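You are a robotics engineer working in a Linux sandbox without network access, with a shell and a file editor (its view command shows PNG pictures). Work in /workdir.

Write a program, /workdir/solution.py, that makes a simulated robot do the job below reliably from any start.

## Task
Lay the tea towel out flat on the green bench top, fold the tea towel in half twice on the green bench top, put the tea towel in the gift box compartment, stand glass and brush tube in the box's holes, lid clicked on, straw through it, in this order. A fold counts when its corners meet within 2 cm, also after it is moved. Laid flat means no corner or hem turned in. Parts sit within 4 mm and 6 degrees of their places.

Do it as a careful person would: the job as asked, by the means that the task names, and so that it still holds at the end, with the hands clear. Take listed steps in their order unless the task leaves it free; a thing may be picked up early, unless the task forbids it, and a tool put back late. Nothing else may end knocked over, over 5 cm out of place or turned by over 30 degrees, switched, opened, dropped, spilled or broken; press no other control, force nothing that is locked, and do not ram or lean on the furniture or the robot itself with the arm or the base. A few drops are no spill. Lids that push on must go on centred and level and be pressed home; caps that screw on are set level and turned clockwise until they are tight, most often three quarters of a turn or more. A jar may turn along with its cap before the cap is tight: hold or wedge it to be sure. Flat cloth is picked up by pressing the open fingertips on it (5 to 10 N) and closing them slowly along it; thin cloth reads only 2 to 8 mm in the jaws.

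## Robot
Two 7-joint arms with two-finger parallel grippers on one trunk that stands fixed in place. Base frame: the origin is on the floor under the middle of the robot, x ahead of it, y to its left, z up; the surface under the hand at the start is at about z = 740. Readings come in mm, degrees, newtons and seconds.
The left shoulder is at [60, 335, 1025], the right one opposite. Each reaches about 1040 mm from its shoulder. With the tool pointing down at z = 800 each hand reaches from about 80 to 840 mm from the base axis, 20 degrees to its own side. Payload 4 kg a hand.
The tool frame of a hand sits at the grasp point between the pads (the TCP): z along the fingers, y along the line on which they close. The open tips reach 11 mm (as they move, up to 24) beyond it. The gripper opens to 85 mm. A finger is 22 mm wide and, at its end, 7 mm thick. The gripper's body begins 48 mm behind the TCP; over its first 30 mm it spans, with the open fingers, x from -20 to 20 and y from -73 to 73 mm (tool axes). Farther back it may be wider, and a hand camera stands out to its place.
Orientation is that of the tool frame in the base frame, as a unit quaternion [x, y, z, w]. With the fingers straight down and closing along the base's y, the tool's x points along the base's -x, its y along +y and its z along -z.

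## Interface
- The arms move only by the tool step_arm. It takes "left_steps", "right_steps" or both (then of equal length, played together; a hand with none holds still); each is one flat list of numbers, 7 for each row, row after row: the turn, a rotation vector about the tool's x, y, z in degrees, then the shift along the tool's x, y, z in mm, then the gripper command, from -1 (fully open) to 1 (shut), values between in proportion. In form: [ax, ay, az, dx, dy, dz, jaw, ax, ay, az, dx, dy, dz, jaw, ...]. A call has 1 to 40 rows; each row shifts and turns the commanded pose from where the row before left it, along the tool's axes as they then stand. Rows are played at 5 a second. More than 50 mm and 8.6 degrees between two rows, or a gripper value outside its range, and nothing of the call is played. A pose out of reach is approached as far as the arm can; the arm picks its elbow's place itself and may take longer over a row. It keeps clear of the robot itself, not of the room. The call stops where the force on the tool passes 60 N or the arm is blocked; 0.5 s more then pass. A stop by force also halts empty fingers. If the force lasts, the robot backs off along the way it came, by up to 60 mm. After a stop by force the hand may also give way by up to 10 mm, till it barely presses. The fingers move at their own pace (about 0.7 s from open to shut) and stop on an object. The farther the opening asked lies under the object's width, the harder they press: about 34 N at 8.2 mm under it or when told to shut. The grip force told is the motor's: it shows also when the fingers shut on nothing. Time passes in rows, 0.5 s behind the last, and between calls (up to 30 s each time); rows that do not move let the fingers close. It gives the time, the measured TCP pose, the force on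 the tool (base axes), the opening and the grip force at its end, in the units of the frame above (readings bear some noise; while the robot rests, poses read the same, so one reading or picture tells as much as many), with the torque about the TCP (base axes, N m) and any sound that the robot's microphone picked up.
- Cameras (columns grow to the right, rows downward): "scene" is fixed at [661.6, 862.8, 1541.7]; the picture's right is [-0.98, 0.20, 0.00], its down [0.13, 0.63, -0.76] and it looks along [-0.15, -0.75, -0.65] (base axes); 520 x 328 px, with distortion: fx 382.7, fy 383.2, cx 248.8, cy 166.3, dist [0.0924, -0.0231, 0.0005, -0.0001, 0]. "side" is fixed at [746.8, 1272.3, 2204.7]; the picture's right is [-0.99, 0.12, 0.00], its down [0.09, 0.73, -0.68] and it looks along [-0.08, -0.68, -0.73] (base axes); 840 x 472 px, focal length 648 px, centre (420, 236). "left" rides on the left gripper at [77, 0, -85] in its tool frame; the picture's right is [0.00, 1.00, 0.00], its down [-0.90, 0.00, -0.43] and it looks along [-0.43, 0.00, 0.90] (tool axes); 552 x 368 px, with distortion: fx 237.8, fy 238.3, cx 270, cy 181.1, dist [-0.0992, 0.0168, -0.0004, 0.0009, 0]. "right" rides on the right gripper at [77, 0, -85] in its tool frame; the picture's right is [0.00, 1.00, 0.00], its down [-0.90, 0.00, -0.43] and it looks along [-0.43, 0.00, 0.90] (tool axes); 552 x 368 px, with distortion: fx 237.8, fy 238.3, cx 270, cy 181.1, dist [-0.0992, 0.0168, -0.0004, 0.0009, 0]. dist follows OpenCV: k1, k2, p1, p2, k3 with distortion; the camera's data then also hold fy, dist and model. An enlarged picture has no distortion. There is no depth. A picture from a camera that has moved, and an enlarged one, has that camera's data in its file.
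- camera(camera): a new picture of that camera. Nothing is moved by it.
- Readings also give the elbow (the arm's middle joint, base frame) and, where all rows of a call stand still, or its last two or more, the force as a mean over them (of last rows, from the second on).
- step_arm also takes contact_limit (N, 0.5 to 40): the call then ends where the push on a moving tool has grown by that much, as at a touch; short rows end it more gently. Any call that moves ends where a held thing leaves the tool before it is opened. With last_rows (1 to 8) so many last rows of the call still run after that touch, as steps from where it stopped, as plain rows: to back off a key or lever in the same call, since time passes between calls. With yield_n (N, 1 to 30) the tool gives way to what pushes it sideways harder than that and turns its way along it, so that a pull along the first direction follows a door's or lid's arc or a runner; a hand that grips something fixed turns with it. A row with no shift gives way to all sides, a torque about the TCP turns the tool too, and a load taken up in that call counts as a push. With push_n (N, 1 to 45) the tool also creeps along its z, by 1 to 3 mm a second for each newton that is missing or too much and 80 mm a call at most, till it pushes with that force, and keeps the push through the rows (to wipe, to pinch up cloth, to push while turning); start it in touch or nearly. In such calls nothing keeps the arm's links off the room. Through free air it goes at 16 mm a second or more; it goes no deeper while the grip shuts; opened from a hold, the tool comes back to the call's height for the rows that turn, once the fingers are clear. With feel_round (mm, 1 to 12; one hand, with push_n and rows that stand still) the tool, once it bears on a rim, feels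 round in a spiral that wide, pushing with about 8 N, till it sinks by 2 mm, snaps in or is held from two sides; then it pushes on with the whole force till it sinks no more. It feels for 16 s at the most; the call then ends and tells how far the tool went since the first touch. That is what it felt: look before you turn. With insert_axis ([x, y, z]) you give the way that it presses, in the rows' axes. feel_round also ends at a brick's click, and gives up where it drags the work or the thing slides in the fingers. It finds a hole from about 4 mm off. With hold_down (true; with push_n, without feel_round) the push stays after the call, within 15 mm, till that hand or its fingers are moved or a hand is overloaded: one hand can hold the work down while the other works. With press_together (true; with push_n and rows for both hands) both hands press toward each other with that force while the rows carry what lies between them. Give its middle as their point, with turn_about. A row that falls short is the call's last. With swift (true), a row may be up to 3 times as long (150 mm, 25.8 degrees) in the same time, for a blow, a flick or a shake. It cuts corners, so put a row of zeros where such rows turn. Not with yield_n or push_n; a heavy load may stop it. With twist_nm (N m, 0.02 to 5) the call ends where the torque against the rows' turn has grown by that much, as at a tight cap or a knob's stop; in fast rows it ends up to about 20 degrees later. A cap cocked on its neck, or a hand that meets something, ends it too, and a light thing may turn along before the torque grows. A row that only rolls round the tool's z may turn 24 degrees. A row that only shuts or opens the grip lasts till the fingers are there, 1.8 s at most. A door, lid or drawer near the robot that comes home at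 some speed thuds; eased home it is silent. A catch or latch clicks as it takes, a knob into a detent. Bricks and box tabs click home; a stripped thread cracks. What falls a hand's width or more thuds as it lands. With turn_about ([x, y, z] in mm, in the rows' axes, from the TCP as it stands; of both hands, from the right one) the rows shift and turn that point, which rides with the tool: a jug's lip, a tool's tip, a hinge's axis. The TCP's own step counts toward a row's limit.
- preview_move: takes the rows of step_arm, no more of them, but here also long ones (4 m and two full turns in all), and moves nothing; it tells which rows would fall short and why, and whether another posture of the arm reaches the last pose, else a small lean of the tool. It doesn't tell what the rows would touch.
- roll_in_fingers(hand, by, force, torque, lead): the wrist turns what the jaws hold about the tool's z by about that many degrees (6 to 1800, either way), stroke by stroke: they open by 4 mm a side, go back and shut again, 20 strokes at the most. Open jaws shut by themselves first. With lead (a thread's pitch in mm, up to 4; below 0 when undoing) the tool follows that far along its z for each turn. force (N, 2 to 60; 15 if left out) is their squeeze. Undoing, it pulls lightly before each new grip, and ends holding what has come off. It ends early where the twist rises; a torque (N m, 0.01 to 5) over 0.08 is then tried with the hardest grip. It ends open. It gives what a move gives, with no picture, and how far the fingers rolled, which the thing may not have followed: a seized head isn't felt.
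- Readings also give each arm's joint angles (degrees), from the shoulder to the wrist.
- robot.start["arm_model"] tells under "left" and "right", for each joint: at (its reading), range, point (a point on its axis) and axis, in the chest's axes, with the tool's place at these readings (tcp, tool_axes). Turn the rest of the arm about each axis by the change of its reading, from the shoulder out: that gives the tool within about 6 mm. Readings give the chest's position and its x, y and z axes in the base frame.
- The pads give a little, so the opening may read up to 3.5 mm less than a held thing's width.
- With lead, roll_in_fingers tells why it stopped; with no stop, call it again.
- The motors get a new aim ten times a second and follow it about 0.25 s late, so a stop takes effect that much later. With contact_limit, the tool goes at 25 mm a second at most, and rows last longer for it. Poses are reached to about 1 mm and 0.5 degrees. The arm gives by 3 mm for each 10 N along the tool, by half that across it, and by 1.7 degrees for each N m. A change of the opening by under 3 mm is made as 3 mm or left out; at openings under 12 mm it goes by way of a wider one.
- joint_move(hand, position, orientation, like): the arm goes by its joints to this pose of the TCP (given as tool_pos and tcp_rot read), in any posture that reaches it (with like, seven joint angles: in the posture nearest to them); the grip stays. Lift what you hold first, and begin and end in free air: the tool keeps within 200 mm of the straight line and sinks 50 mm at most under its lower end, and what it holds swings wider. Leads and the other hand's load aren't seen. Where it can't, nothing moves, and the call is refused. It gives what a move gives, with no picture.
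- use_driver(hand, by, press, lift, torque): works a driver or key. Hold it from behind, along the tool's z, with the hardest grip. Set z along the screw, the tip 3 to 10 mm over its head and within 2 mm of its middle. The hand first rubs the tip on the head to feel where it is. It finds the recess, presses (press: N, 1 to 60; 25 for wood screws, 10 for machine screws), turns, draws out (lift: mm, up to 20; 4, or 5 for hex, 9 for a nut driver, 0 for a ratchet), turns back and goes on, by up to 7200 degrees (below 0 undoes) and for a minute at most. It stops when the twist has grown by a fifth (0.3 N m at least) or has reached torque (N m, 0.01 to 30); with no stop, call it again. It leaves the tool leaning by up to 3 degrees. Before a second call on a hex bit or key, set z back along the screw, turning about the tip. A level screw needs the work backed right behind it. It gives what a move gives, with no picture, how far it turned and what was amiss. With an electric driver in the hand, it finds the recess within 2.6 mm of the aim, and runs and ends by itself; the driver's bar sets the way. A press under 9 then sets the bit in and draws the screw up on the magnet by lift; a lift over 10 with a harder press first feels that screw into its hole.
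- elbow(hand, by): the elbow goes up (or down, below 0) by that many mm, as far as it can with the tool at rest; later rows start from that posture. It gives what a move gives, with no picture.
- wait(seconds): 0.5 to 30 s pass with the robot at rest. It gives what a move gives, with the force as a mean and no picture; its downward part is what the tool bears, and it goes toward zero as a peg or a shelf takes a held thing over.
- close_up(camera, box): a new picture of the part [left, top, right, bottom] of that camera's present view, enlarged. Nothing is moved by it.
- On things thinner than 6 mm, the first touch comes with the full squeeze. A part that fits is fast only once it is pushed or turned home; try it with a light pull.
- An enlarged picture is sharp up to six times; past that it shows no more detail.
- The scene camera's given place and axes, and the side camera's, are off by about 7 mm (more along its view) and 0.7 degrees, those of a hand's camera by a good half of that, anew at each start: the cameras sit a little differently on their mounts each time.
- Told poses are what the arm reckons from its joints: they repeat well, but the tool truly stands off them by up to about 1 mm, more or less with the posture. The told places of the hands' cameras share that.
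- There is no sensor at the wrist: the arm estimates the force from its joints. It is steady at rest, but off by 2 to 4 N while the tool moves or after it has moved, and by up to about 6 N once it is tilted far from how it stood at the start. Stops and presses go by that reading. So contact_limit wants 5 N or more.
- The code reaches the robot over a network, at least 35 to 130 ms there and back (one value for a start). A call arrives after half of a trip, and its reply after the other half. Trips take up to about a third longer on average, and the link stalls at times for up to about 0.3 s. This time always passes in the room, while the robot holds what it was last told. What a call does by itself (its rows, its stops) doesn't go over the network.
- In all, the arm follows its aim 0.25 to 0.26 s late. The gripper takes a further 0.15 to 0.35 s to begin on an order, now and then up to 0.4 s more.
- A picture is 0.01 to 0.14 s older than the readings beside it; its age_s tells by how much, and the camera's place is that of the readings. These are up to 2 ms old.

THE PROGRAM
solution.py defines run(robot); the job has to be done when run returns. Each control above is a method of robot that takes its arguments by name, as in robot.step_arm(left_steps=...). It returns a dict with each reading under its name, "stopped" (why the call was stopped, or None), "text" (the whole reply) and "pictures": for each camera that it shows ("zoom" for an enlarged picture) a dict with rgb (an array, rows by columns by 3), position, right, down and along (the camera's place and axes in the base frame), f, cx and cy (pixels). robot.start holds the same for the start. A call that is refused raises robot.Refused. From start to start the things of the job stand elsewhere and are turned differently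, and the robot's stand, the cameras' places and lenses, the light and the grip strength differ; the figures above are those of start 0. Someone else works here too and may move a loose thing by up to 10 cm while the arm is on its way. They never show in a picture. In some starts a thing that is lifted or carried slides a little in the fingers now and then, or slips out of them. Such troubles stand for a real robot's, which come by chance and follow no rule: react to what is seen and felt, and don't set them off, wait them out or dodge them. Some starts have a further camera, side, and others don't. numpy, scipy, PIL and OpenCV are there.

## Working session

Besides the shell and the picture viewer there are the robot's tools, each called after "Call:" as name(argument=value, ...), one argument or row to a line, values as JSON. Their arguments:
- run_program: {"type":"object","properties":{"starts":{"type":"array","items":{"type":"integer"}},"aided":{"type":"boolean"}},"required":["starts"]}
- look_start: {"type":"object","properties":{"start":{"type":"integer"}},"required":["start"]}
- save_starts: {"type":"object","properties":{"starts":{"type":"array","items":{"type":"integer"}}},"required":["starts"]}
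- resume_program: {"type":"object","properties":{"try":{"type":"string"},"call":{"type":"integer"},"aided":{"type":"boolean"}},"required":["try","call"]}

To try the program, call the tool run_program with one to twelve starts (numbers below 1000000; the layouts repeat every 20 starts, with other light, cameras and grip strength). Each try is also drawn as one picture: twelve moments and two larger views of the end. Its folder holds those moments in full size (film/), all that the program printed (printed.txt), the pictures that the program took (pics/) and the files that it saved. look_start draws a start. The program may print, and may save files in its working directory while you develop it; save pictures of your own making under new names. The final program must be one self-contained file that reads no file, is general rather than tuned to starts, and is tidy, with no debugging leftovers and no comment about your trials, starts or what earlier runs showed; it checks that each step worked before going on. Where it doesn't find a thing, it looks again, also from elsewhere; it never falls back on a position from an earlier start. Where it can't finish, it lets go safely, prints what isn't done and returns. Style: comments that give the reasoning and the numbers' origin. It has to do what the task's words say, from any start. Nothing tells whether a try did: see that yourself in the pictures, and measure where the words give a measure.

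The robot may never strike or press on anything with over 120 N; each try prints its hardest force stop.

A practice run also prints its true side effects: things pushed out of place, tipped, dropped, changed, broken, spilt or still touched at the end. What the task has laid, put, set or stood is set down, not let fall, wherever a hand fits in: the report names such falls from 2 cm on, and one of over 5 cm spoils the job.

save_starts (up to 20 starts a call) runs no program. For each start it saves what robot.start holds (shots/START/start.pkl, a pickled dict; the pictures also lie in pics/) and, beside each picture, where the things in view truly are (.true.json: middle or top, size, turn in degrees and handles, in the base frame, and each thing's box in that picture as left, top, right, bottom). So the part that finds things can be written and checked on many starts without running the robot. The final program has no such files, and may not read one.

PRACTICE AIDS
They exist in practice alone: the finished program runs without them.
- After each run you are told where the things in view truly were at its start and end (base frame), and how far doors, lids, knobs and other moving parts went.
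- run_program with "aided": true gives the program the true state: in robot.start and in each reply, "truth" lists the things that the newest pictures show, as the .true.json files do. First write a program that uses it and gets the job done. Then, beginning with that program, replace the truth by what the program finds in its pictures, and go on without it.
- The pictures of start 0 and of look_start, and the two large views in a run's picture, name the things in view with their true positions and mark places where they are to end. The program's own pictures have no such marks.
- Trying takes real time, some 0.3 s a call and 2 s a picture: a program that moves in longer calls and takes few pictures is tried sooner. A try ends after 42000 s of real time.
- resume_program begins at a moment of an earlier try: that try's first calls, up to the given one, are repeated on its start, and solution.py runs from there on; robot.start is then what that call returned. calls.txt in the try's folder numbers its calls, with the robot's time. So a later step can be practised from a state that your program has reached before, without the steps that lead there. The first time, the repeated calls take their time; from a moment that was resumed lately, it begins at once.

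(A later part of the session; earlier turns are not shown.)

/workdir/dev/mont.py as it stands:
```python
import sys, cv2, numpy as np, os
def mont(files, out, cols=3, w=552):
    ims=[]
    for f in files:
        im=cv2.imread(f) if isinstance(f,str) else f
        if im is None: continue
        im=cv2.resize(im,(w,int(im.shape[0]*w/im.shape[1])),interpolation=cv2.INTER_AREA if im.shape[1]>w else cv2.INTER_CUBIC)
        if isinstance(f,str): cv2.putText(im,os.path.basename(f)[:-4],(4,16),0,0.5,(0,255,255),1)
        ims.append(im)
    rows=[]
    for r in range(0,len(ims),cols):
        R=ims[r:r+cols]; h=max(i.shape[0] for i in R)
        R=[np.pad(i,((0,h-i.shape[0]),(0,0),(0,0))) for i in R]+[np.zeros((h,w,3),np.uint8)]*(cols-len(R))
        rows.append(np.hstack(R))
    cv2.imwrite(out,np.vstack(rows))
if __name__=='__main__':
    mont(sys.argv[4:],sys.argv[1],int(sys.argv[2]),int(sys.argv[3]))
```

Call:
run_program(
  starts=[1,11,19],
  aided=true,
)

```text
start 1: the program ran to its end; ended at 152 s after 101 calls; force stops 0; side effects: none; picture: runs/020_start1/film.png
truly, at the start (base frame, mm): tea towel middle [424.0, 399.0, 760.0], its own corners [[540.0, 507.0, 751.0], [529.0, 403.0, 754.0], [305.0, 335.0, 741.0], [460.0, 445.0, 791.0]], 23% lying open; green bench top top [630.0, 230.0, 740.0], turned 90.0 degrees; gift box compartment top [624.0, -17.0, 744.0], turned 0.0 degrees; gift box middle [588.0, -17.0, 760.0], turned 0.0 degrees; gift glass middle [314.0, -31.0, 801.0], turned 89.0 degrees; short steel straw middle [313.0, -101.0, 822.0], turned 89.0 degrees; green brush tube middle [312.0, -157.0, 801.0], turned 89.0 degrees; dark gift lid middle [314.0, 51.0, 753.0], turned 89.0 degrees; narrow parts tray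 middle [313.0, -49.0, 754.0], turned -91.0 degrees
truly, at the end (base frame, mm): tea towel middle [424.0, 399.0, 760.0], its own corners [[540.0, 507.0, 751.0], [529.0, 403.0, 754.0], [305.0, 335.0, 741.0], [460.0, 445.0, 791.0]], 23% lying open; green bench top top [630.0, 230.0, 740.0], turned 90.0 degrees; gift box compartment top [625.0, -17.0, 744.0], turned 0.0 degrees; gift box middle [589.0, -17.0, 760.0], turned 0.0 degrees; gift glass middle [480.0, -113.0, 800.0], turned 131.0 degrees; short steel straw middle [459.0, -238.0, 744.0], turned 61.0 degrees; green brush tube middle [480.0, -33.0, 800.0], turned 138.0 degrees; dark gift lid middle [480.0, -113.0, 855.0], turned 132.0 degrees; narrow parts tray middle [313.0, -49.0, 754.0], turned -91.0 degrees

start 11: the program ran to its end; ended at 100 s after 74 calls; force stops 0; side effects: none; picture: runs/020_start11/film.png
truly, at the start (base frame, mm): tea towel middle [402.0, 439.0, 764.0], its own corners [[496.0, 541.0, 749.0], [497.0, 487.0, 749.0], [367.0, 382.0, 820.0], [454.0, 518.0, 778.0]], 20% lying open; green bench top top [630.0, 230.0, 740.0], turned 90.0 degrees; gift box compartment top [594.0, 78.0, 744.0], turned 114.0 degrees; gift box middle [609.0, 45.0, 760.0], turned 114.0 degrees; gift glass middle [300.0, -78.0, 801.0], turned 92.0 degrees; short steel straw middle [302.0, -148.0, 822.0], turned 92.0 degrees; green brush tube middle [305.0, -204.0, 801.0], turned 92.0 degrees; dark gift lid middle [297.0, 4.0, 753.0], turned 92.0 degrees; narrow parts tray middle [300.0, -96.0, 754.0], turned -88.0 degrees
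truly, at the end (base frame, mm): tea towel middle [402.0, 439.0, 764.0], its own corners [[496.0, 541.0, 749.0], [497.0, 487.0, 749.0], [367.0, 382.0, 820.0], [454.0, 518.0, 778.0]], 20% lying open; green bench top top [630.0, 230.0, 740.0], turned 90.0 degrees; gift box compartment top [593.0, 78.0, 744.0], turned 114.0 degrees; gift box middle [608.0, 45.0, 760.0], turned 114.0 degrees; gift glass middle [740.0, -16.0, 800.0], turned 148.0 degrees; short steel straw middle [303.0, -148.0, 822.0], turned 92.0 degrees; green brush tube middle [667.0, -49.0, 800.0], turned 160.0 degrees; dark gift lid middle [741.0, -16.0, 857.0], turned 152.0 degrees

start 19: the program ran to its end; ended at 165 s after 127 calls; force stops 0; side effects: none; picture: runs/020_start19/film.png
truly, at the start (base frame, mm): tea towel middle [481.0, 544.0, 763.0], its own corners [[607.0, 624.0, 750.0], [598.0, 544.0, 741.0], [359.0, 498.0, 741.0], [539.0, 574.0, 787.0]], 24% lying open; green bench top top [630.0, 330.0, 740.0], turned 90.0 degrees; gift box compartment top [578.0, 47.0, 744.0], turned -87.0 degrees; gift box middle [576.0, 83.0, 760.0], turned -87.0 degrees; gift glass middle [304.0, 44.0, 801.0], turned 87.0 degrees; short steel straw middle [301.0, -26.0, 822.0], turned 87.0 degrees; green brush tube middle [298.0, -82.0, 801.0], turned 87.0 degrees; dark gift lid middle [309.0, 126.0, 753.0], turned 87.0 degrees; narrow parts tray middle [304.0, 26.0, 754.0], turned -93.0 degrees
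truly, at the end (base frame, mm): tea towel middle [481.0, 544.0, 763.0], its own corners [[607.0, 624.0, 750.0], [598.0, 544.0, 741.0], [359.0, 498.0, 741.0], [539.0, 574.0, 787.0]], 24% lying open; green bench top top [630.0, 330.0, 740.0], turned 90.0 degrees; gift box compartment top [578.0, 46.0, 744.0], turned -87.0 degrees; gift box middle [576.0, 82.0, 760.0], turned -87.0 degrees; gift glass middle [476.0, 187.0, 800.0], turned 161.0 degrees; short steel straw middle [468.0, 183.0, 943.0], turned 175.0 degrees; green brush tube middle [556.0, 191.0, 800.0], turned 164.0 degrees; dark gift lid middle [477.0, 187.0, 857.0], turned 160.0 degrees; narrow parts tray middle [304.0, 26.0, 754.0], turned -93.0 degrees
```

```bash
cd /workdir; for s in 1 11 19; do echo == $s; cut -c1-330 runs/020_start$s/log.txt; done; cat runs/020_start1/printed.txt | head
```

```text
== 1
  TEXT left joints allow a turn about the tool's z of: [200.0, -150.0] | right joints allow a turn about the tool's z of: [220.0, -190.0]
  TEXT left joints allow a turn about the tool's z of: [240.0, -140.0] | right joints allow a turn about the tool's z of: [220.0, -190.0]
survey box [626.7, -19.6] -0.1 tray [316.4, -51.8] -90.7 true [[624.0, -17.0, 0.0], [313.0, -49.0, -91.0]]
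  TEXT left joints allow a turn about the tool's z of: [200.0, -230.0]
  TEXT left joints allow a turn about the tool's z of: [290.0, -110.0]
  TEXT left joints allow a turn about the tool's z of: [350.0, -70.0]
calib left [0.78, -0.31, 0.53, 0.38, 0.37, 0.05] 9 rms 0.3 [[1.3, 0.3], [0.7, -0.4], [0.4, 0.3]]
  TEXT left joints allow a turn about the tool's z of: [200.0, -150.0] | right joints allow a turn about the tool's z of: [220.0, -190.0]
  TEXT left joints allow a turn about the tool's z of: [240.0, -140.0] | right joints allow a turn about the tool's z of: [220.0, -190.0]
survey box [624.4, -15.8] 0.0 tray [313.0, -48.0] -90.0 true [[624.0, -17.0, 0.0], [313.0, -49.0, -91.0]]
  TEXT left joints allow a turn about the tool's z of: [200.0, -270.0]
  TEXT left joints allow a turn about the tool's z of: [200.0, -280.0]
pick the glass [314.1, -30.9] (array([-0.08497546,  0.35308919]), np.float64(855.6)) [[314.0, -31.0]]
  TEXT left joints allow a turn about the tool's z of: [200.0, -290.0]
  TEXT left joints allow a turn about the tool's z of: [200.0, -290.0]
  grip 56.2 21.6 [0.4, -1.6, 2.0] [17.0, 34.5, -33.8, 124.7, 0.0, 7.5, 46.9]
  TEXT left joints allow a turn about the tool's z of: [200.0, -240.0]
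  TEXT left joints allow a turn about the tool's z of: [230.0, -220.0]
set the glass [479.6, -111.7] moved [0.2, -0.1] z 766.5 [31.4, 19.3, -19.5, 100.8, 12.5, 35.8, -10.1]
  in hand [0.6, 0.7, 1.7] w 56.2 [(array([ 0.6, -0.5,  0.1]), 0)]
  TEXT left joints allow a turn about the tool's z of: [230.0, -230.0]
  in hand [2.2, 1.0, -0.7] w 56.2 [(array([ 1. , -0.7, -0.4]), 0)]
  TEXT left joints allow a turn about the tool's z of: [230.0, -230.0]
  TEXT left joints allow a turn about the tool's z of: [230.0, -230.0]
  lowered 743.5 rests 744.0 [-1.4, -0.2, 3.3] [0.4, -0.2]
  TEXT left joints allow a turn about the tool's z of: [230.0, -230.0]
  TEXT left joints allow a turn about the tool's z of: [230.0, -230.0]
CHECK glass [-0.4, -0.5] 857.5
  TEXT left joints allow a turn about the tool's z of: [230.0, -230.0]
  TEXT left joints allow a turn about the tool's z of: [200.0, -260.0]
  TEXT left joints allow a turn about the tool's z of: [200.0, -260.0]
pick the brush tube [312.7, -156.6] (array([0.14139439, 0.44739701]), np.float64(855.0)) [[312.0, -157.0]]
  TEXT left joints allow a turn about the tool's z of: [200.0, -270.0]
  TEXT left joints allow a turn about the tool's z of: [200.0, -270.0]
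  grip 20.5 22.0 [0.1, -1.5, 1.8] [32.8, 39.8, -31.9, 106.5, 17.2, 17.3, 20.1]
  TEXT left joints allow a turn about the tool's z of: [190.0, -230.0]
  TEXT left joints allow a turn about the tool's z of: [230.0, -230.0]
set the brush tube [479.8, -31.5] moved [0.4, -0.2] z 763.7 [21.5, 13.9, -23.4, 105.5, 10.9, 36.4, -9.5]
  in hand [1.7, 0.5, -1.9] w 20.5 [(array([ 1.2, -0.3, -0.6]), 0)]
  TEXT left joints allow a turn about the tool's z of: [240.0, -230.0]
  in hand [1.1, -0.0, -2.3] w 20.5 [(array([ 0.5, -0.4,  0.5]), 0)]
  TEXT left joints allow a turn about the tool's z of: [240.0, -230.0]
  TEXT left joints allow a turn about the tool's z of: [240.0, -240.0]
  lowered 741.6 rests 744.0 [-0.8, -1.2, 3.8] [0.7, -0.3]
  TEXT left joints allow a turn about the tool's z of: [230.0, -230.0]
  TEXT left joints allow a turn about the tool's z of: [240.0, -240.0]
CHECK tube [1.1, -0.7] 855.7
  TEXT left joints allow a turn about the tool's z of: [230.0, -230.0]
  TEXT left joints allow a turn about the tool's z of: [190.0, -290.0]
  TEXT left joints allow a turn about the tool's z of: [200.0, -310.0]
pick the lid [315.6, 51.5] (array([-0.5355536 ,  0.04527078]), np.float64(762.2)) [[315.0, 51.0]]
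  TEXT left joints allow a turn about the tool's z of: [190.0, -320.0]
  TEXT left joints allow a turn about the tool's z of: [190.0, -320.0]
  grip 54.7 21.7 [0.5, -0.8, 2.9] [4.4, 41.9, -32.7, 135.4, 13.6, -4.9, 48.6]
  TEXT left joints allow a turn about the tool's z of: [200.0, -260.0]
  TEXT left joints allow a turn about the tool's z of: [230.0, -230.0]
set the lid [480.4, -113.6] moved [1.2, -1.4] z 857.9 [36.5, 23.4, -13.0, 105.6, 12.0, 26.3, -9.9]
  in hand [1.9, -0.5, 1.4] w 54.7 [(array([ 1.33301219, -0.7107953 ,  0.58171305]), 0)]
  TEXT left joints allow a turn about the tool's z of: [230.0, -230.0]
  in hand [1.5, -0.1, 0.2] w 54.7 [(array([ 0.72002553, -0.67388107, -0.23550266]), 0)]
  TEXT left joints allow a turn about the tool's z of: [230.0, -230.0]
  TEXT left joints allow a turn about the tool's z of: [230.0, -230.0]
  lowered 848.2 rests 846.0 [-1.0, 0.8, 8.1] [1.2, -0.9]
  TEXT left joints allow a turn about the tool's z of: [230.0, -220.0]
  TEXT left joints allow a turn about the tool's z of: [230.0, -230.0]
CHECK lid loose [0.3, 0.4] 866.4
  TEXT left joints allow a turn about the tool's z of: [200.0, -200.0]
  STOP stopped in row 7 (left hand): the force on the tool changed by as much as was asked; the commanded pose now lies on the row's line, as far along as th
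  press 865.6 [-0.3, -0.5, 2.1] stopped in row 7 (left hand): the force on the tool changed by as much as was asked; the commanded pose now lies on the row's line, as far along as the tool got
  STOP stopped in row 7 (left hand): the force on the tool changed by as much as was asked; the commanded pose now lies on the row's line, as far along as th
  press 864.5 [-0.1, -1.8, 1.1] stopped in row 7 (left hand): the force on the tool changed by as much as was asked; the commanded pose now lies on the row's line, as far along as the tool got
  STOP stopped in row 7 (left hand): the force on the tool changed by as much as was asked; the commanded pose now lies on the row's line, as far along as th
  press 864.6 [-0.4, -0.2, 2.2] stopped in row 7 (left hand): the force on the tool changed by as much as was asked; the commanded pose now lies on the row's line, as far along as the tool got
  TEXT left joints allow a turn about the tool's z of: [200.0, -190.0]
  TEXT left joints allow a turn about the tool's z of: [230.0, -230.0]
CHECK lid [0.3, 0.2] 865.4
  TEXT left joints allow a turn about the tool's z of: [230.0, -230.0]
  TEXT left joints allow a turn about the tool's z of: [200.0, -250.0]
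  TEXT left joints allow a turn about the tool's z of: [200.0, -250.0]
pick the straw [313.4, -100.2] (array([-0.08124912,  0.35884061]), np.float64(910.7)) [[313.0, -101.0]]
  TEXT left joints allow a turn about the tool's z of: [200.0, -270.0]
  TEXT left joints allow a turn about the tool's z of: [200.0, -270.0]
  grip 7.9 21.6 [0.3, -0.1, 1.4] [18.6, 32.8, -44.1, 111.5, 18.8, 23.3, 20.5]
  TEXT left joints allow a turn about the tool's z of: [200.0, -220.0]
  TEXT left joints allow a turn about the tool's z of: [230.0, -180.0]
set the straw [481.2, -112.9] moved [0.7, 0.7] z 866.1 [20.7, 19.4, -34.5, 94.8, 18.4, 44.4, -14.5]
  in hand [6.7, -2.7, 8.4] w 7.9 [(array([ 1. , -0.6,  0.6]), 0)]
  TEXT left joints allow a turn about the tool's z of: [220.0, -220.0]
  in hand [6.5, -2.4, 5.3] w 7.9 [(array([ 0.4,  0. , -0.5]), 0)]
  TEXT left joints allow a turn about the tool's z of: [220.0, -220.0]
  STOP stopped in row 4 (left hand): the force on the tool changed by as much as was asked; the commanded pose now lies on the row's line, as far along as th
  lowered 864.0 rests 749.0 [1.0, -0.9, 1.4] [-0.2, -0.6]
  TEXT left joints allow a turn about the tool's z of: [220.0, -220.0] | the left tool went since the first touch: [-5.2, 2.0, 0.3]
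  felt [-5.5, 1.6, 864.3] [0.9, -2.8, 7.0]
  STOP stopped in row 3 (left hand): the force on the tool changed by as much as was asked; the commanded pose now lies on the row's line, as far along as th
  lowered [-4.3, 1.7, 864.1] [0.1, -1.3, -0.1]
  TEXT left joints allow a turn about the tool's z of: [220.0, -210.0] | heard: thud
  TEXT left joints allow a turn about the tool's z of: [230.0, -230.0]
  TEXT left joints allow a turn about the tool's z of: [220.0, -220.0]
  TEXT left joints allow a turn about the tool's z of: [250.0, -220.0]
CHECK straw [-143.9, 15.8] 882.2
  TEXT left joints allow a turn about the tool's z of: [240.0, -160.0]
DONE 152.0 real 522
== 11
  TEXT left joints allow a turn about the tool's z of: [200.0, -150.0] | right joints allow a turn about the tool's z of: [220.0, -190.0]
  TEXT left joints allow a turn about the tool's z of: [240.0, -140.0] | right joints allow a turn about the tool's z of: [220.0, -190.0]
survey box [593.1, 73.7] 114.7 tray [295.6, -99.4] -88.1 true [[594.0, 78.0, 114.0], [300.0, -96.0, -88.0]]
  TEXT left joints allow a turn about the tool's z of: [200.0, -230.0]
  TEXT left joints allow a turn about the tool's z of: [290.0, -110.0]
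  TEXT left joints allow a turn about the tool's z of: [340.0, -70.0]
calib left [1.03, 0.18, 0.88, -0.02, 0.39, 0.04] 9 rms 0.3 [[0.0, 0.4], [0.5, -0.5], [0.3, 0.1]]
  TEXT left joints allow a turn about the tool's z of: [200.0, -150.0] | right joints allow a turn about the tool's z of: [220.0, -190.0]
  TEXT left joints allow a turn about the tool's z of: [240.0, -140.0] | right joints allow a turn about the tool's z of: [220.0, -190.0]
survey box [594.0, 76.4] 114.6 tray [295.1, -96.4] -87.8 true [[594.0, 78.0, 114.0], [300.0, -96.0, -88.0]]
  TEXT left joints allow a turn about the tool's z of: [210.0, -260.0]
  TEXT left joints allow a turn about the tool's z of: [210.0, -270.0]
pick the glass [300.5, -77.6] (array([-0.32099846,  0.84543992]), np.float64(858.5)) [[300.0, -78.0]]
  TEXT left joints allow a turn about the tool's z of: [210.0, -280.0]
  TEXT left joints allow a turn about the tool's z of: [210.0, -280.0]
  grip 56.0 31.4 [-1.3, -0.6, 4.6] [27.4, 34.9, -30.1, 120.9, 11.0, 7.3, 27.4]
  TEXT left joints allow a turn about the tool's z of: [200.0, -230.0]
  TEXT left joints allow a turn about the tool's z of: [210.0, -200.0]
set the glass [741.0, -16.0] moved [-0.2, -0.3] z 766.5 [19.8, 38.6, -13.3, 67.3, 11.6, 49.9, -6.6]
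  in hand [-1.4, 1.4, -1.9] w 55.7 [(array([-1.4,  1.4, -3.5]), 1)]
  TEXT left joints allow a turn about the tool's z of: [200.0, -200.0]
  in hand [-0.3, 1.1, -0.4] w 55.7 [(array([-0.3,  0.4, -2.7]), 1)]
  TEXT left joints allow a turn about the tool's z of: [210.0, -200.0]
  TEXT left joints allow a turn about the tool's z of: [210.0, -200.0]
  lowered 746.5 rests 744.0 [-0.4, 1.2, 7.1] [0.5, 0.3]
  TEXT left joints allow a turn about the tool's z of: [200.0, -200.0]
  TEXT left joints allow a turn about the tool's z of: [210.0, -210.0]
CHECK glass [0.9, -0.5] 854.3
  TEXT left joints allow a turn about the tool's z of: [210.0, -200.0]
  TEXT left joints allow a turn about the tool's z of: [200.0, -250.0]
  TEXT left joints allow a turn about the tool's z of: [200.0, -250.0]
pick the brush tube [305.2, -203.7] (array([-0.3209888 ,  0.64073608]), np.float64(856.3)) [[305.0, -204.0]]
  TEXT left joints allow a turn about the tool's z of: [200.0, -260.0]
  TEXT left joints allow a turn about the tool's z of: [200.0, -260.0]
  grip 20.3 32.1 [-2.4, -1.7, 2.5] [40.4, 42.0, -28.8, 99.6, 19.5, 20.3, 12.3]
  TEXT left joints allow a turn about the tool's z of: [200.0, -230.0]
  TEXT left joints allow a turn about the tool's z of: [210.0, -210.0]
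set the brush tube [668.7, -48.5] moved [0.3, 0.5] z 764.5 [22.0, 34.3, -17.0, 73.3, 13.1, 48.3, -8.0]
  in hand [3.2, 0.2, -1.2] w 20.0 [(array([ 0.6,  0.1, -0.4]), 1)]
  TEXT left joints allow a turn about the tool's z of: [210.0, -210.0]
  in hand [2.8, -0.1, -0.9] w 20.0 [(array([ 0.3, -0.2,  0.4]), 1)]
  TEXT left joints allow a turn about the tool's z of: [210.0, -210.0]
  TEXT left joints allow a turn about the tool's z of: [220.0, -210.0]
  lowered 742.8 rests 744.0 [-0.7, -1.8, 5.6] [0.3, 0.2]
  TEXT left joints allow a turn about the tool's z of: [210.0, -210.0]
  TEXT left joints allow a turn about the tool's z of: [220.0, -220.0]
CHECK tube [-1.6, -0.5] 856.2
  TEXT left joints allow a turn about the tool's z of: [210.0, -210.0]
  TEXT left joints allow a turn about the tool's z of: [200.0, -280.0]
  TEXT left joints allow a turn about the tool's z of: [210.0, -310.0]
pick the lid [297.5, 4.5] (array([-0.22131564,  0.38873095]), np.float64(763.1)) [[297.0, 4.0]]
  TEXT left joints allow a turn about the tool's z of: [200.0, -310.0]
  TEXT left joints allow a turn about the tool's z of: [200.0, -310.0]
  grip 54.8 31.7 [0.7, -1.7, 3.1] [17.5, 40.7, -28.1, 134.2, 12.7, -8.1, 37.7]
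  TEXT left joints allow a turn about the tool's z of: [200.0, -250.0]
  TEXT left joints allow a turn about the tool's z of: [210.0, -210.0]
set the lid [740.3, -15.3] moved [-1.5, 1.2] z 857.5 [18.2, 42.4, -16.2, 71.3, 16.1, 42.7, -10.0]
  in hand [1.5, 0.1, 0.7] w 54.8 [(array([ 1.12472386,  0.40598676, -0.99700116]), 1)]
  TEXT left joints allow a turn about the tool's z of: [200.0, -200.0]
  in hand [1.7, -0.4, 0.6] w 54.8 [(array([ 1.63283024, -0.41994245,  0.4698293 ]), 1)]
  TEXT left joints allow a turn about the tool's z of: [210.0, -200.0]
  TEXT left joints allow a turn about the tool's z of: [210.0, -200.0]
  lowered 848.8 rests 846.0 [-1.0, 0.2, 8.3] [0.5, -0.8]
  TEXT left joints allow a turn about the tool's z of: [200.0, -200.0]
  TEXT left joints allow a turn about the tool's z of: [210.0, -210.0]
CHECK lid loose [0.7, -1.0] 866.5
  TEXT left joints allow a turn about the tool's z of: [190.0, -180.0]
  STOP stopped in row 8 (left hand): the force on the tool changed by as much as was asked; the commanded pose now lies on the row's line, as far along as th
  press 865.5 [-1.9, 0.1, 3.2] stopped in row 8 (left hand): the force on the tool changed by as much as was asked; the commanded pose now lies on the row's line, as far along as the tool got
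  STOP stopped in row 7 (left hand): the force on the tool changed by as much as was asked; the commanded pose now lies on the row's line, as far along as th
  press 865.6 [-1.9, -1.3, 5.2] stopped in row 7 (left hand): the force on the tool changed by as much as was asked; the commanded pose now lies on the row's line, as far along as the tool got
  TEXT left joints allow a turn about the tool's z of: [190.0, -180.0]
  SHORT [('left', array([745.5, -18. , 891. ]), array([743., -17., 870., 153.,  14.,  -7.,  26.]), [23.1, 61.8, -14.0, 36.3, 13.9, 66.0, -5.0])]
  press 865.6 [-4.6, 1.4, 22.8] chest axes: [[1.0, 0.0, 0.0006], [0.0, 1.0, 0.0], [-0.0006, 0.0, 1.0]]
  TEXT left joints allow a turn about the tool's z of: [180.0, -180.0]
  SHORT [('left', array([741.3, -16.2, 916.5]), array([743., -17., 938., 153.,  14.,  -7.,  26.]), [23.7, 62.5, -14.1, 29.3, 13.3, 74.1, -3.4])]
LOST Traceback (most recent call last):
  File "solution.py", line 665, in run
    stand_parts(arms, eyes)
    ~~~~~~~~~~~^^^^^^^^^^^^
  File "solution.py", line 651, in stand_parts
    press_lid(arms, eyes, glass)
    ~~~~~~~~~^^^^^^^^^^^^^^^^^^^
  File "solution.py", line 634, in press_lid
    arms.move(left=at(LID_ON.z + 50), speed=20)
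    ~~~~~~~~~^^^^^^^^^^^^^^^^^^^^^^^^^^^^^^^^^^
  File "solution.py", line 276, in move
    raise Failed(stop)
<run_path>.Failed: the arm does not reach its aim

== 19
  TEXT left joints allow a turn about the tool's z of: [240.0, -150.0] | right joints allow a turn about the tool's z of: [220.0, -190.0]
  TEXT left joints allow a turn about the tool's z of: [240.0, -130.0] | right joints allow a turn about the tool's z of: [220.0, -190.0]
survey box [585.1, 46.5] -87.6 tray [309.4, 27.5] -93.2 true [[578.0, 47.0, -87.0]]
  TEXT left joints allow a turn about the tool's z of: [200.0, -240.0]
  TEXT left joints allow a turn about the tool's z of: [290.0, -110.0]
  TEXT left joints allow a turn about the tool's z of: [360.0, -40.0]
calib left [2.95, 4.17, 2.51, 0.3, 0.2, 0.01] 9 rms 0.2 [[0.2, -1.2], [-0.8, -0.6], [0.5, -0.6]]
  TEXT left joints allow a turn about the tool's z of: [240.0, -150.0] | right joints allow a turn about the tool's z of: [220.0, -190.0]
  TEXT left joints allow a turn about the tool's z of: [240.0, -130.0] | right joints allow a turn about the tool's z of: [220.0, -190.0]
survey box [577.9, 46.5] -87.7 tray [304.1, 27.8] -93.2 true [[578.0, 47.0, -87.0], [304.0, 26.0, -93.0]]
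  TEXT left joints allow a turn about the tool's z of: [190.0, -280.0]
  TEXT left joints allow a turn about the tool's z of: [200.0, -280.0]
pick the glass [305.0, 43.7] (array([0.03960877, 0.13965939]), np.float64(856.6)) [[304.0, 44.0]]
  TEXT left joints allow a turn about the tool's z of: [200.0, -310.0]
  TEXT left joints allow a turn about the tool's z of: [200.0, -310.0]
  grip 55.9 21.1 [1.7, -1.1, 0.6] [-4.2, 36.4, -48.6, 132.3, 36.0, 8.9, 23.3]
  TEXT left joints allow a turn about the tool's z of: [200.0, -250.0]
  TEXT left joints allow a turn about the tool's z of: [250.0, -180.0]
set the glass [475.5, 188.0] moved [-1.7, 0.5] z 771.3 [-87.3, 7.7, -108.6, 125.5, 13.6, 31.7, -10.2]
  in hand [0.9, 0.2, -0.4] w 55.9 [(array([ 1.3, -0.6, -0.5]), 1)]
  TEXT left joints allow a turn about the tool's z of: [140.0, -250.0]
  in hand [0.6, -0.0, 0.7] w 55.9 [(array([0.9, 0. , 0.3]), 0)]
  TEXT left joints allow a turn about the tool's z of: [120.0, -260.0]
  STOP stopped in row 7 (left hand): the force on the tool changed by as much as was asked; the commanded pose now lies on the row's line, as far along as th
  lowered 745.1 rests 744.0 [0.7, -1.2, 0.8] [0.8, -0.6]
  TEXT left joints allow a turn about the tool's z of: [160.0, -250.0]
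  TEXT left joints allow a turn about the tool's z of: [150.0, -250.0]
CHECK glass [1.2, -1.1] 856.7
  TEXT left joints allow a turn about the tool's z of: [160.0, -250.0]
  TEXT left joints allow a turn about the tool's z of: [80.0, -290.0]
  TEXT left joints allow a turn about the tool's z of: [90.0, -280.0]
pick the brush tube [298.3, -82.6] (array([ 0.29260836, -0.30583707]), np.float64(858.6)) [[298.0, -82.0]]
  TEXT left joints allow a turn about the tool's z of: [70.0, -290.0]
  TEXT left joints allow a turn about the tool's z of: [70.0, -290.0]
  grip 20.4 20.8 [0.5, -1.9, 2.3] [-113.0, -32.9, -149.5, 118.1, -70.7, 37.8, 110.6]
  TEXT left joints allow a turn about the tool's z of: [110.0, -250.0]
  TEXT left joints allow a turn about the tool's z of: [160.0, -240.0]
set the brush tube [555.3, 190.5] moved [-1.2, -0.2] z 780.0 [-112.7, -17.1, -110.7, 110.9, -34.1, 42.0, 35.3]
  in hand [-0.2, -0.5, -0.7] w 20.4 [(array([-0.1,  0.5, -0.6]), 0)]
  TEXT left joints allow a turn about the tool's z of: [160.0, -240.0]
  in hand [-0.5, -0.1, -0.1] w 20.4 [(array([-0.6,  0.4,  0.3]), 0)]
  TEXT left joints allow a turn about the tool's z of: [150.0, -240.0]
  TEXT left joints allow a turn about the tool's z of: [140.0, -250.0]
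  lowered 743.9 rests 744.0 [1.0, -2.0, 6.6] [1.0, -0.7]
  TEXT left joints allow a turn about the tool's z of: [160.0, -240.0]
  TEXT left joints allow a turn about the tool's z of: [160.0, -250.0]
CHECK tube [0.3, -0.8] 856.1
  TEXT left joints allow a turn about the tool's z of: [160.0, -240.0]
  TEXT left joints allow a turn about the tool's z of: [40.0, -350.0]
  TEXT left joints allow a turn about the tool's z of: [20.0, -330.0]
pick the lid [308.9, 125.0] (array([ 0.28640774, -0.24027672]), np.float64(761.5)) [[309.0, 126.0]]
  TEXT left joints allow a turn about the tool's z of: [0.0, -340.0]
  TEXT left joints allow a turn about the tool's z of: [0.0, -340.0]
  grip 54.8 20.5 [-0.2, -1.5, 3.8] [-144.1, -40.4, -143.2, 140.1, -87.1, 48.6, 170.9]
  TEXT left joints allow a turn about the tool's z of: [60.0, -330.0]
  TEXT left joints allow a turn about the tool's z of: [150.0, -260.0]
set the lid [476.6, 186.5] moved [-0.1, -0.4] z 855.7 [-103.5, -9.4, -109.9, 131.5, -35.8, 24.1, 41.0]
  in hand [-0.3, -0.4, -0.8] w 54.8 [(array([-0.71061611,  0.3796443 , -0.78281521]), 1)]
  TEXT left joints allow a turn about the tool's z of: [150.0, -250.0]
  in hand [-0.7, 0.2, -1.7] w 54.8 [(array([-1.12110134,  0.67921017, -1.33221998]), 0)]
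  TEXT left joints allow a turn about the tool's z of: [150.0, -250.0]
  STOP stopped in row 4 (left hand): the force on the tool changed by as much as was asked; the commanded pose now lies on the row's line, as far along as th
  lowered 846.8 rests 846.0 [-0.7, -0.2, 1.8] [0.4, -0.1]
  TEXT left joints allow a turn about the tool's z of: [160.0, -250.0]
  TEXT left joints allow a turn about the tool's z of: [160.0, -250.0]
CHECK lid loose [0.5, -0.5] 864.4
  TEXT left joints allow a turn about the tool's z of: [170.0, -240.0]
  STOP stopped in row 7 (left hand): the force on the tool changed by as much as was asked; the commanded pose now lies on the row's line, as far along as th
  press 865.4 [0.7, -1.2, 2.1] stopped in row 7 (left hand): the force on the tool changed by as much as was asked; the commanded pose now lies on the row's line, as far along as the tool got
  STOP stopped in row 5 (left hand): the force on the tool changed by as much as was asked; the commanded pose now lies on the row's line, as far along as th
  press 865.3 [0.3, -0.4, 0.4] stopped in row 5 (left hand): the force on the tool changed by as much as was asked; the commanded pose now lies on the row's line, as far along as the tool got
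  STOP stopped in row 5 (left hand): the force on the tool changed by as much as was asked; the commanded pose now lies on the row's line, as far along as th
  press 865.4 [0.0, 0.1, 1.3] stopped in row 5 (left hand): the force on the tool changed by as much as was asked; the commanded pose now lies on the row's line, as far along as the tool got
  TEXT left joints allow a turn about the tool's z of: [170.0, -240.0]
  TEXT left joints allow a turn about the tool's z of: [160.0, -250.0]
CHECK lid [1.3, -0.7] 864.6
  TEXT left joints allow a turn about the tool's z of: [160.0, -250.0]
  TEXT left joints allow a turn about the tool's z of: [80.0, -300.0]
  TEXT left joints allow a turn about the tool's z of: [80.0, -280.0]
pick the straw [301.5, -26.9] (array([0.16798091, 0.80898804]), np.float64(906.1)) [[301.0, -26.0]]
  TEXT left joints allow a turn about the tool's z of: [70.0, -290.0]
  TEXT left joints allow a turn about the tool's z of: [70.0, -290.0]
  grip 7.9 20.9 [1.3, -2.7, 1.6] [-108.8, -24.6, -136.4, 121.8, -62.2, 45.0, 108.8]
  TEXT left joints allow a turn about the tool's z of: [100.0, -270.0]
  TEXT left joints allow a turn about the tool's z of: [260.0, -180.0]
set the straw [477.7, 185.9] moved [1.1, -0.5] z 865.0 [-103.1, 9.6, -125.5, 119.8, 12.4, 40.6, -9.0]
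  in hand [6.7, -0.1, 1.8] w 7.9 [(array([ 0.2, -0.7,  0. ]), 0)]
  TEXT left joints allow a turn about the tool's z of: [160.0, -240.0]
  in hand [6.6, 0.5, -10.9] w 7.9 [(array([ 0.5,  0.1, -0.2]), 0)]
  TEXT left joints allow a turn about the tool's z of: [160.0, -240.0]
  STOP stopped in row 3 (left hand): the force on the tool changed by as much as was asked; the commanded pose now lies on the row's line, as far along as th
  lowered 865.8 rests 749.0 [0.2, -1.5, -0.2] [0.6, 0.2]
  TEXT left joints allow a turn about the tool's z of: [160.0, -240.0] | the left tool went since the first touch: [-2.5, -4.6, -0.3]
  felt [-2.1, -4.6, 865.0] [3.8, -0.5, 7.8]
  STOP stopped in row 3 (left hand): the force on the tool changed by as much as was asked; the commanded pose now lies on the row's line, as far along as th
  lowered [-0.7, -4.2, 863.6] [0.4, -1.6, 1.1]
  TEXT left joints allow a turn about the tool's z of: [160.0, -240.0]
  TEXT left joints allow a turn about the tool's z of: [160.0, -250.0]
  TEXT left joints allow a turn about the tool's z of: [250.0, -180.0]
  TEXT left joints allow a turn about the tool's z of: [150.0, -260.0]
  TEXT left joints allow a turn about the tool's z of: [250.0, -190.0]
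  TEXT left joints allow a turn about the tool's z of: [260.0, -210.0]
  TEXT left joints allow a turn about the tool's z of: [250.0, -200.0]
  TEXT left joints allow a turn about the tool's z of: [150.0, -250.0]
  TEXT left joints allow a turn about the tool's z of: [250.0, -180.0]
  TEXT left joints allow a turn about the tool's z of: [250.0, -200.0]
  TEXT left joints allow a turn about the tool's z of: [250.0, -190.0]
  TEXT left joints allow a turn about the tool's z of: [260.0, -220.0]
  TEXT left joints allow a turn about the tool's z of: [250.0, -210.0]
  TEXT left joints allow a turn about the tool's z of: [240.0, -200.0]
  TEXT left joints allow a turn about the tool's z of: [250.0, -240.0]
  TEXT left joints allow a turn about the tool's z of: [240.0, -220.0]
  TEXT left joints allow a turn about the tool's z of: [250.0, -200.0]
CHECK straw [-9.7, 8.9] 931.0
  TEXT left joints allow a turn about the tool's z of: [250.0, -190.0]
DONE 165.3 real 576
```

```bash
cd /workdir; ls runs/020_start1 | tr '\n' ' '; cd runs/020_start1; python3 ../../dev/mont.py ../../v/m.png 5 380 $(ls s*_over.png s*_hand.png s*_place.png | sort) 2>&1
```

```text
calls.txt film film.png log.txt pics printed.txt s01_survey.pkl s01_survey.png s02_insert.pkl s02_insert.png s03_survey.pkl s03_survey.png s04_calib.pkl s04_calib.png s05_calib.pkl s05_calib.png s06_calib.pkl s06_calib.png s07_survey.pkl s07_survey.png s08_insert.pkl s08_insert.png s09_survey.pkl s09_survey.png s10_down.pkl s10_down.png s11_over.pkl s11_over.png s12_place.pkl s12_place.png s13_hand.pkl s13_hand.png s14_hand.pkl s14_hand.png s15_down.pkl s15_down.png s16_down.pkl s16_down.png s17_over.pkl s17_over.png s18_place.pkl s18_place.png s19_hand.pkl s19_hand.png s20_hand.pkl s20_hand.png s21_down.pkl s21_down.png s22_down.pkl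 s22_down.png s23_over.pkl s23_over.png s24_place.pkl s24_place.png s25_hand.pkl s25_hand.png s26_hand.pkl s26_hand.png s27_down.pkl s27_down.png s28_down.pkl s28_down.png s29_down.pkl s29_down.png s30_over.pkl s30_over.png s31_place.pkl s31_place.png s32_hand.pkl s32_hand.png s33_hand.pkl s33_hand.png s34_down.pkl s34_down.png s35_down.pkl s35_down.png s36_down.pkl s36_down.png solution.py 
```

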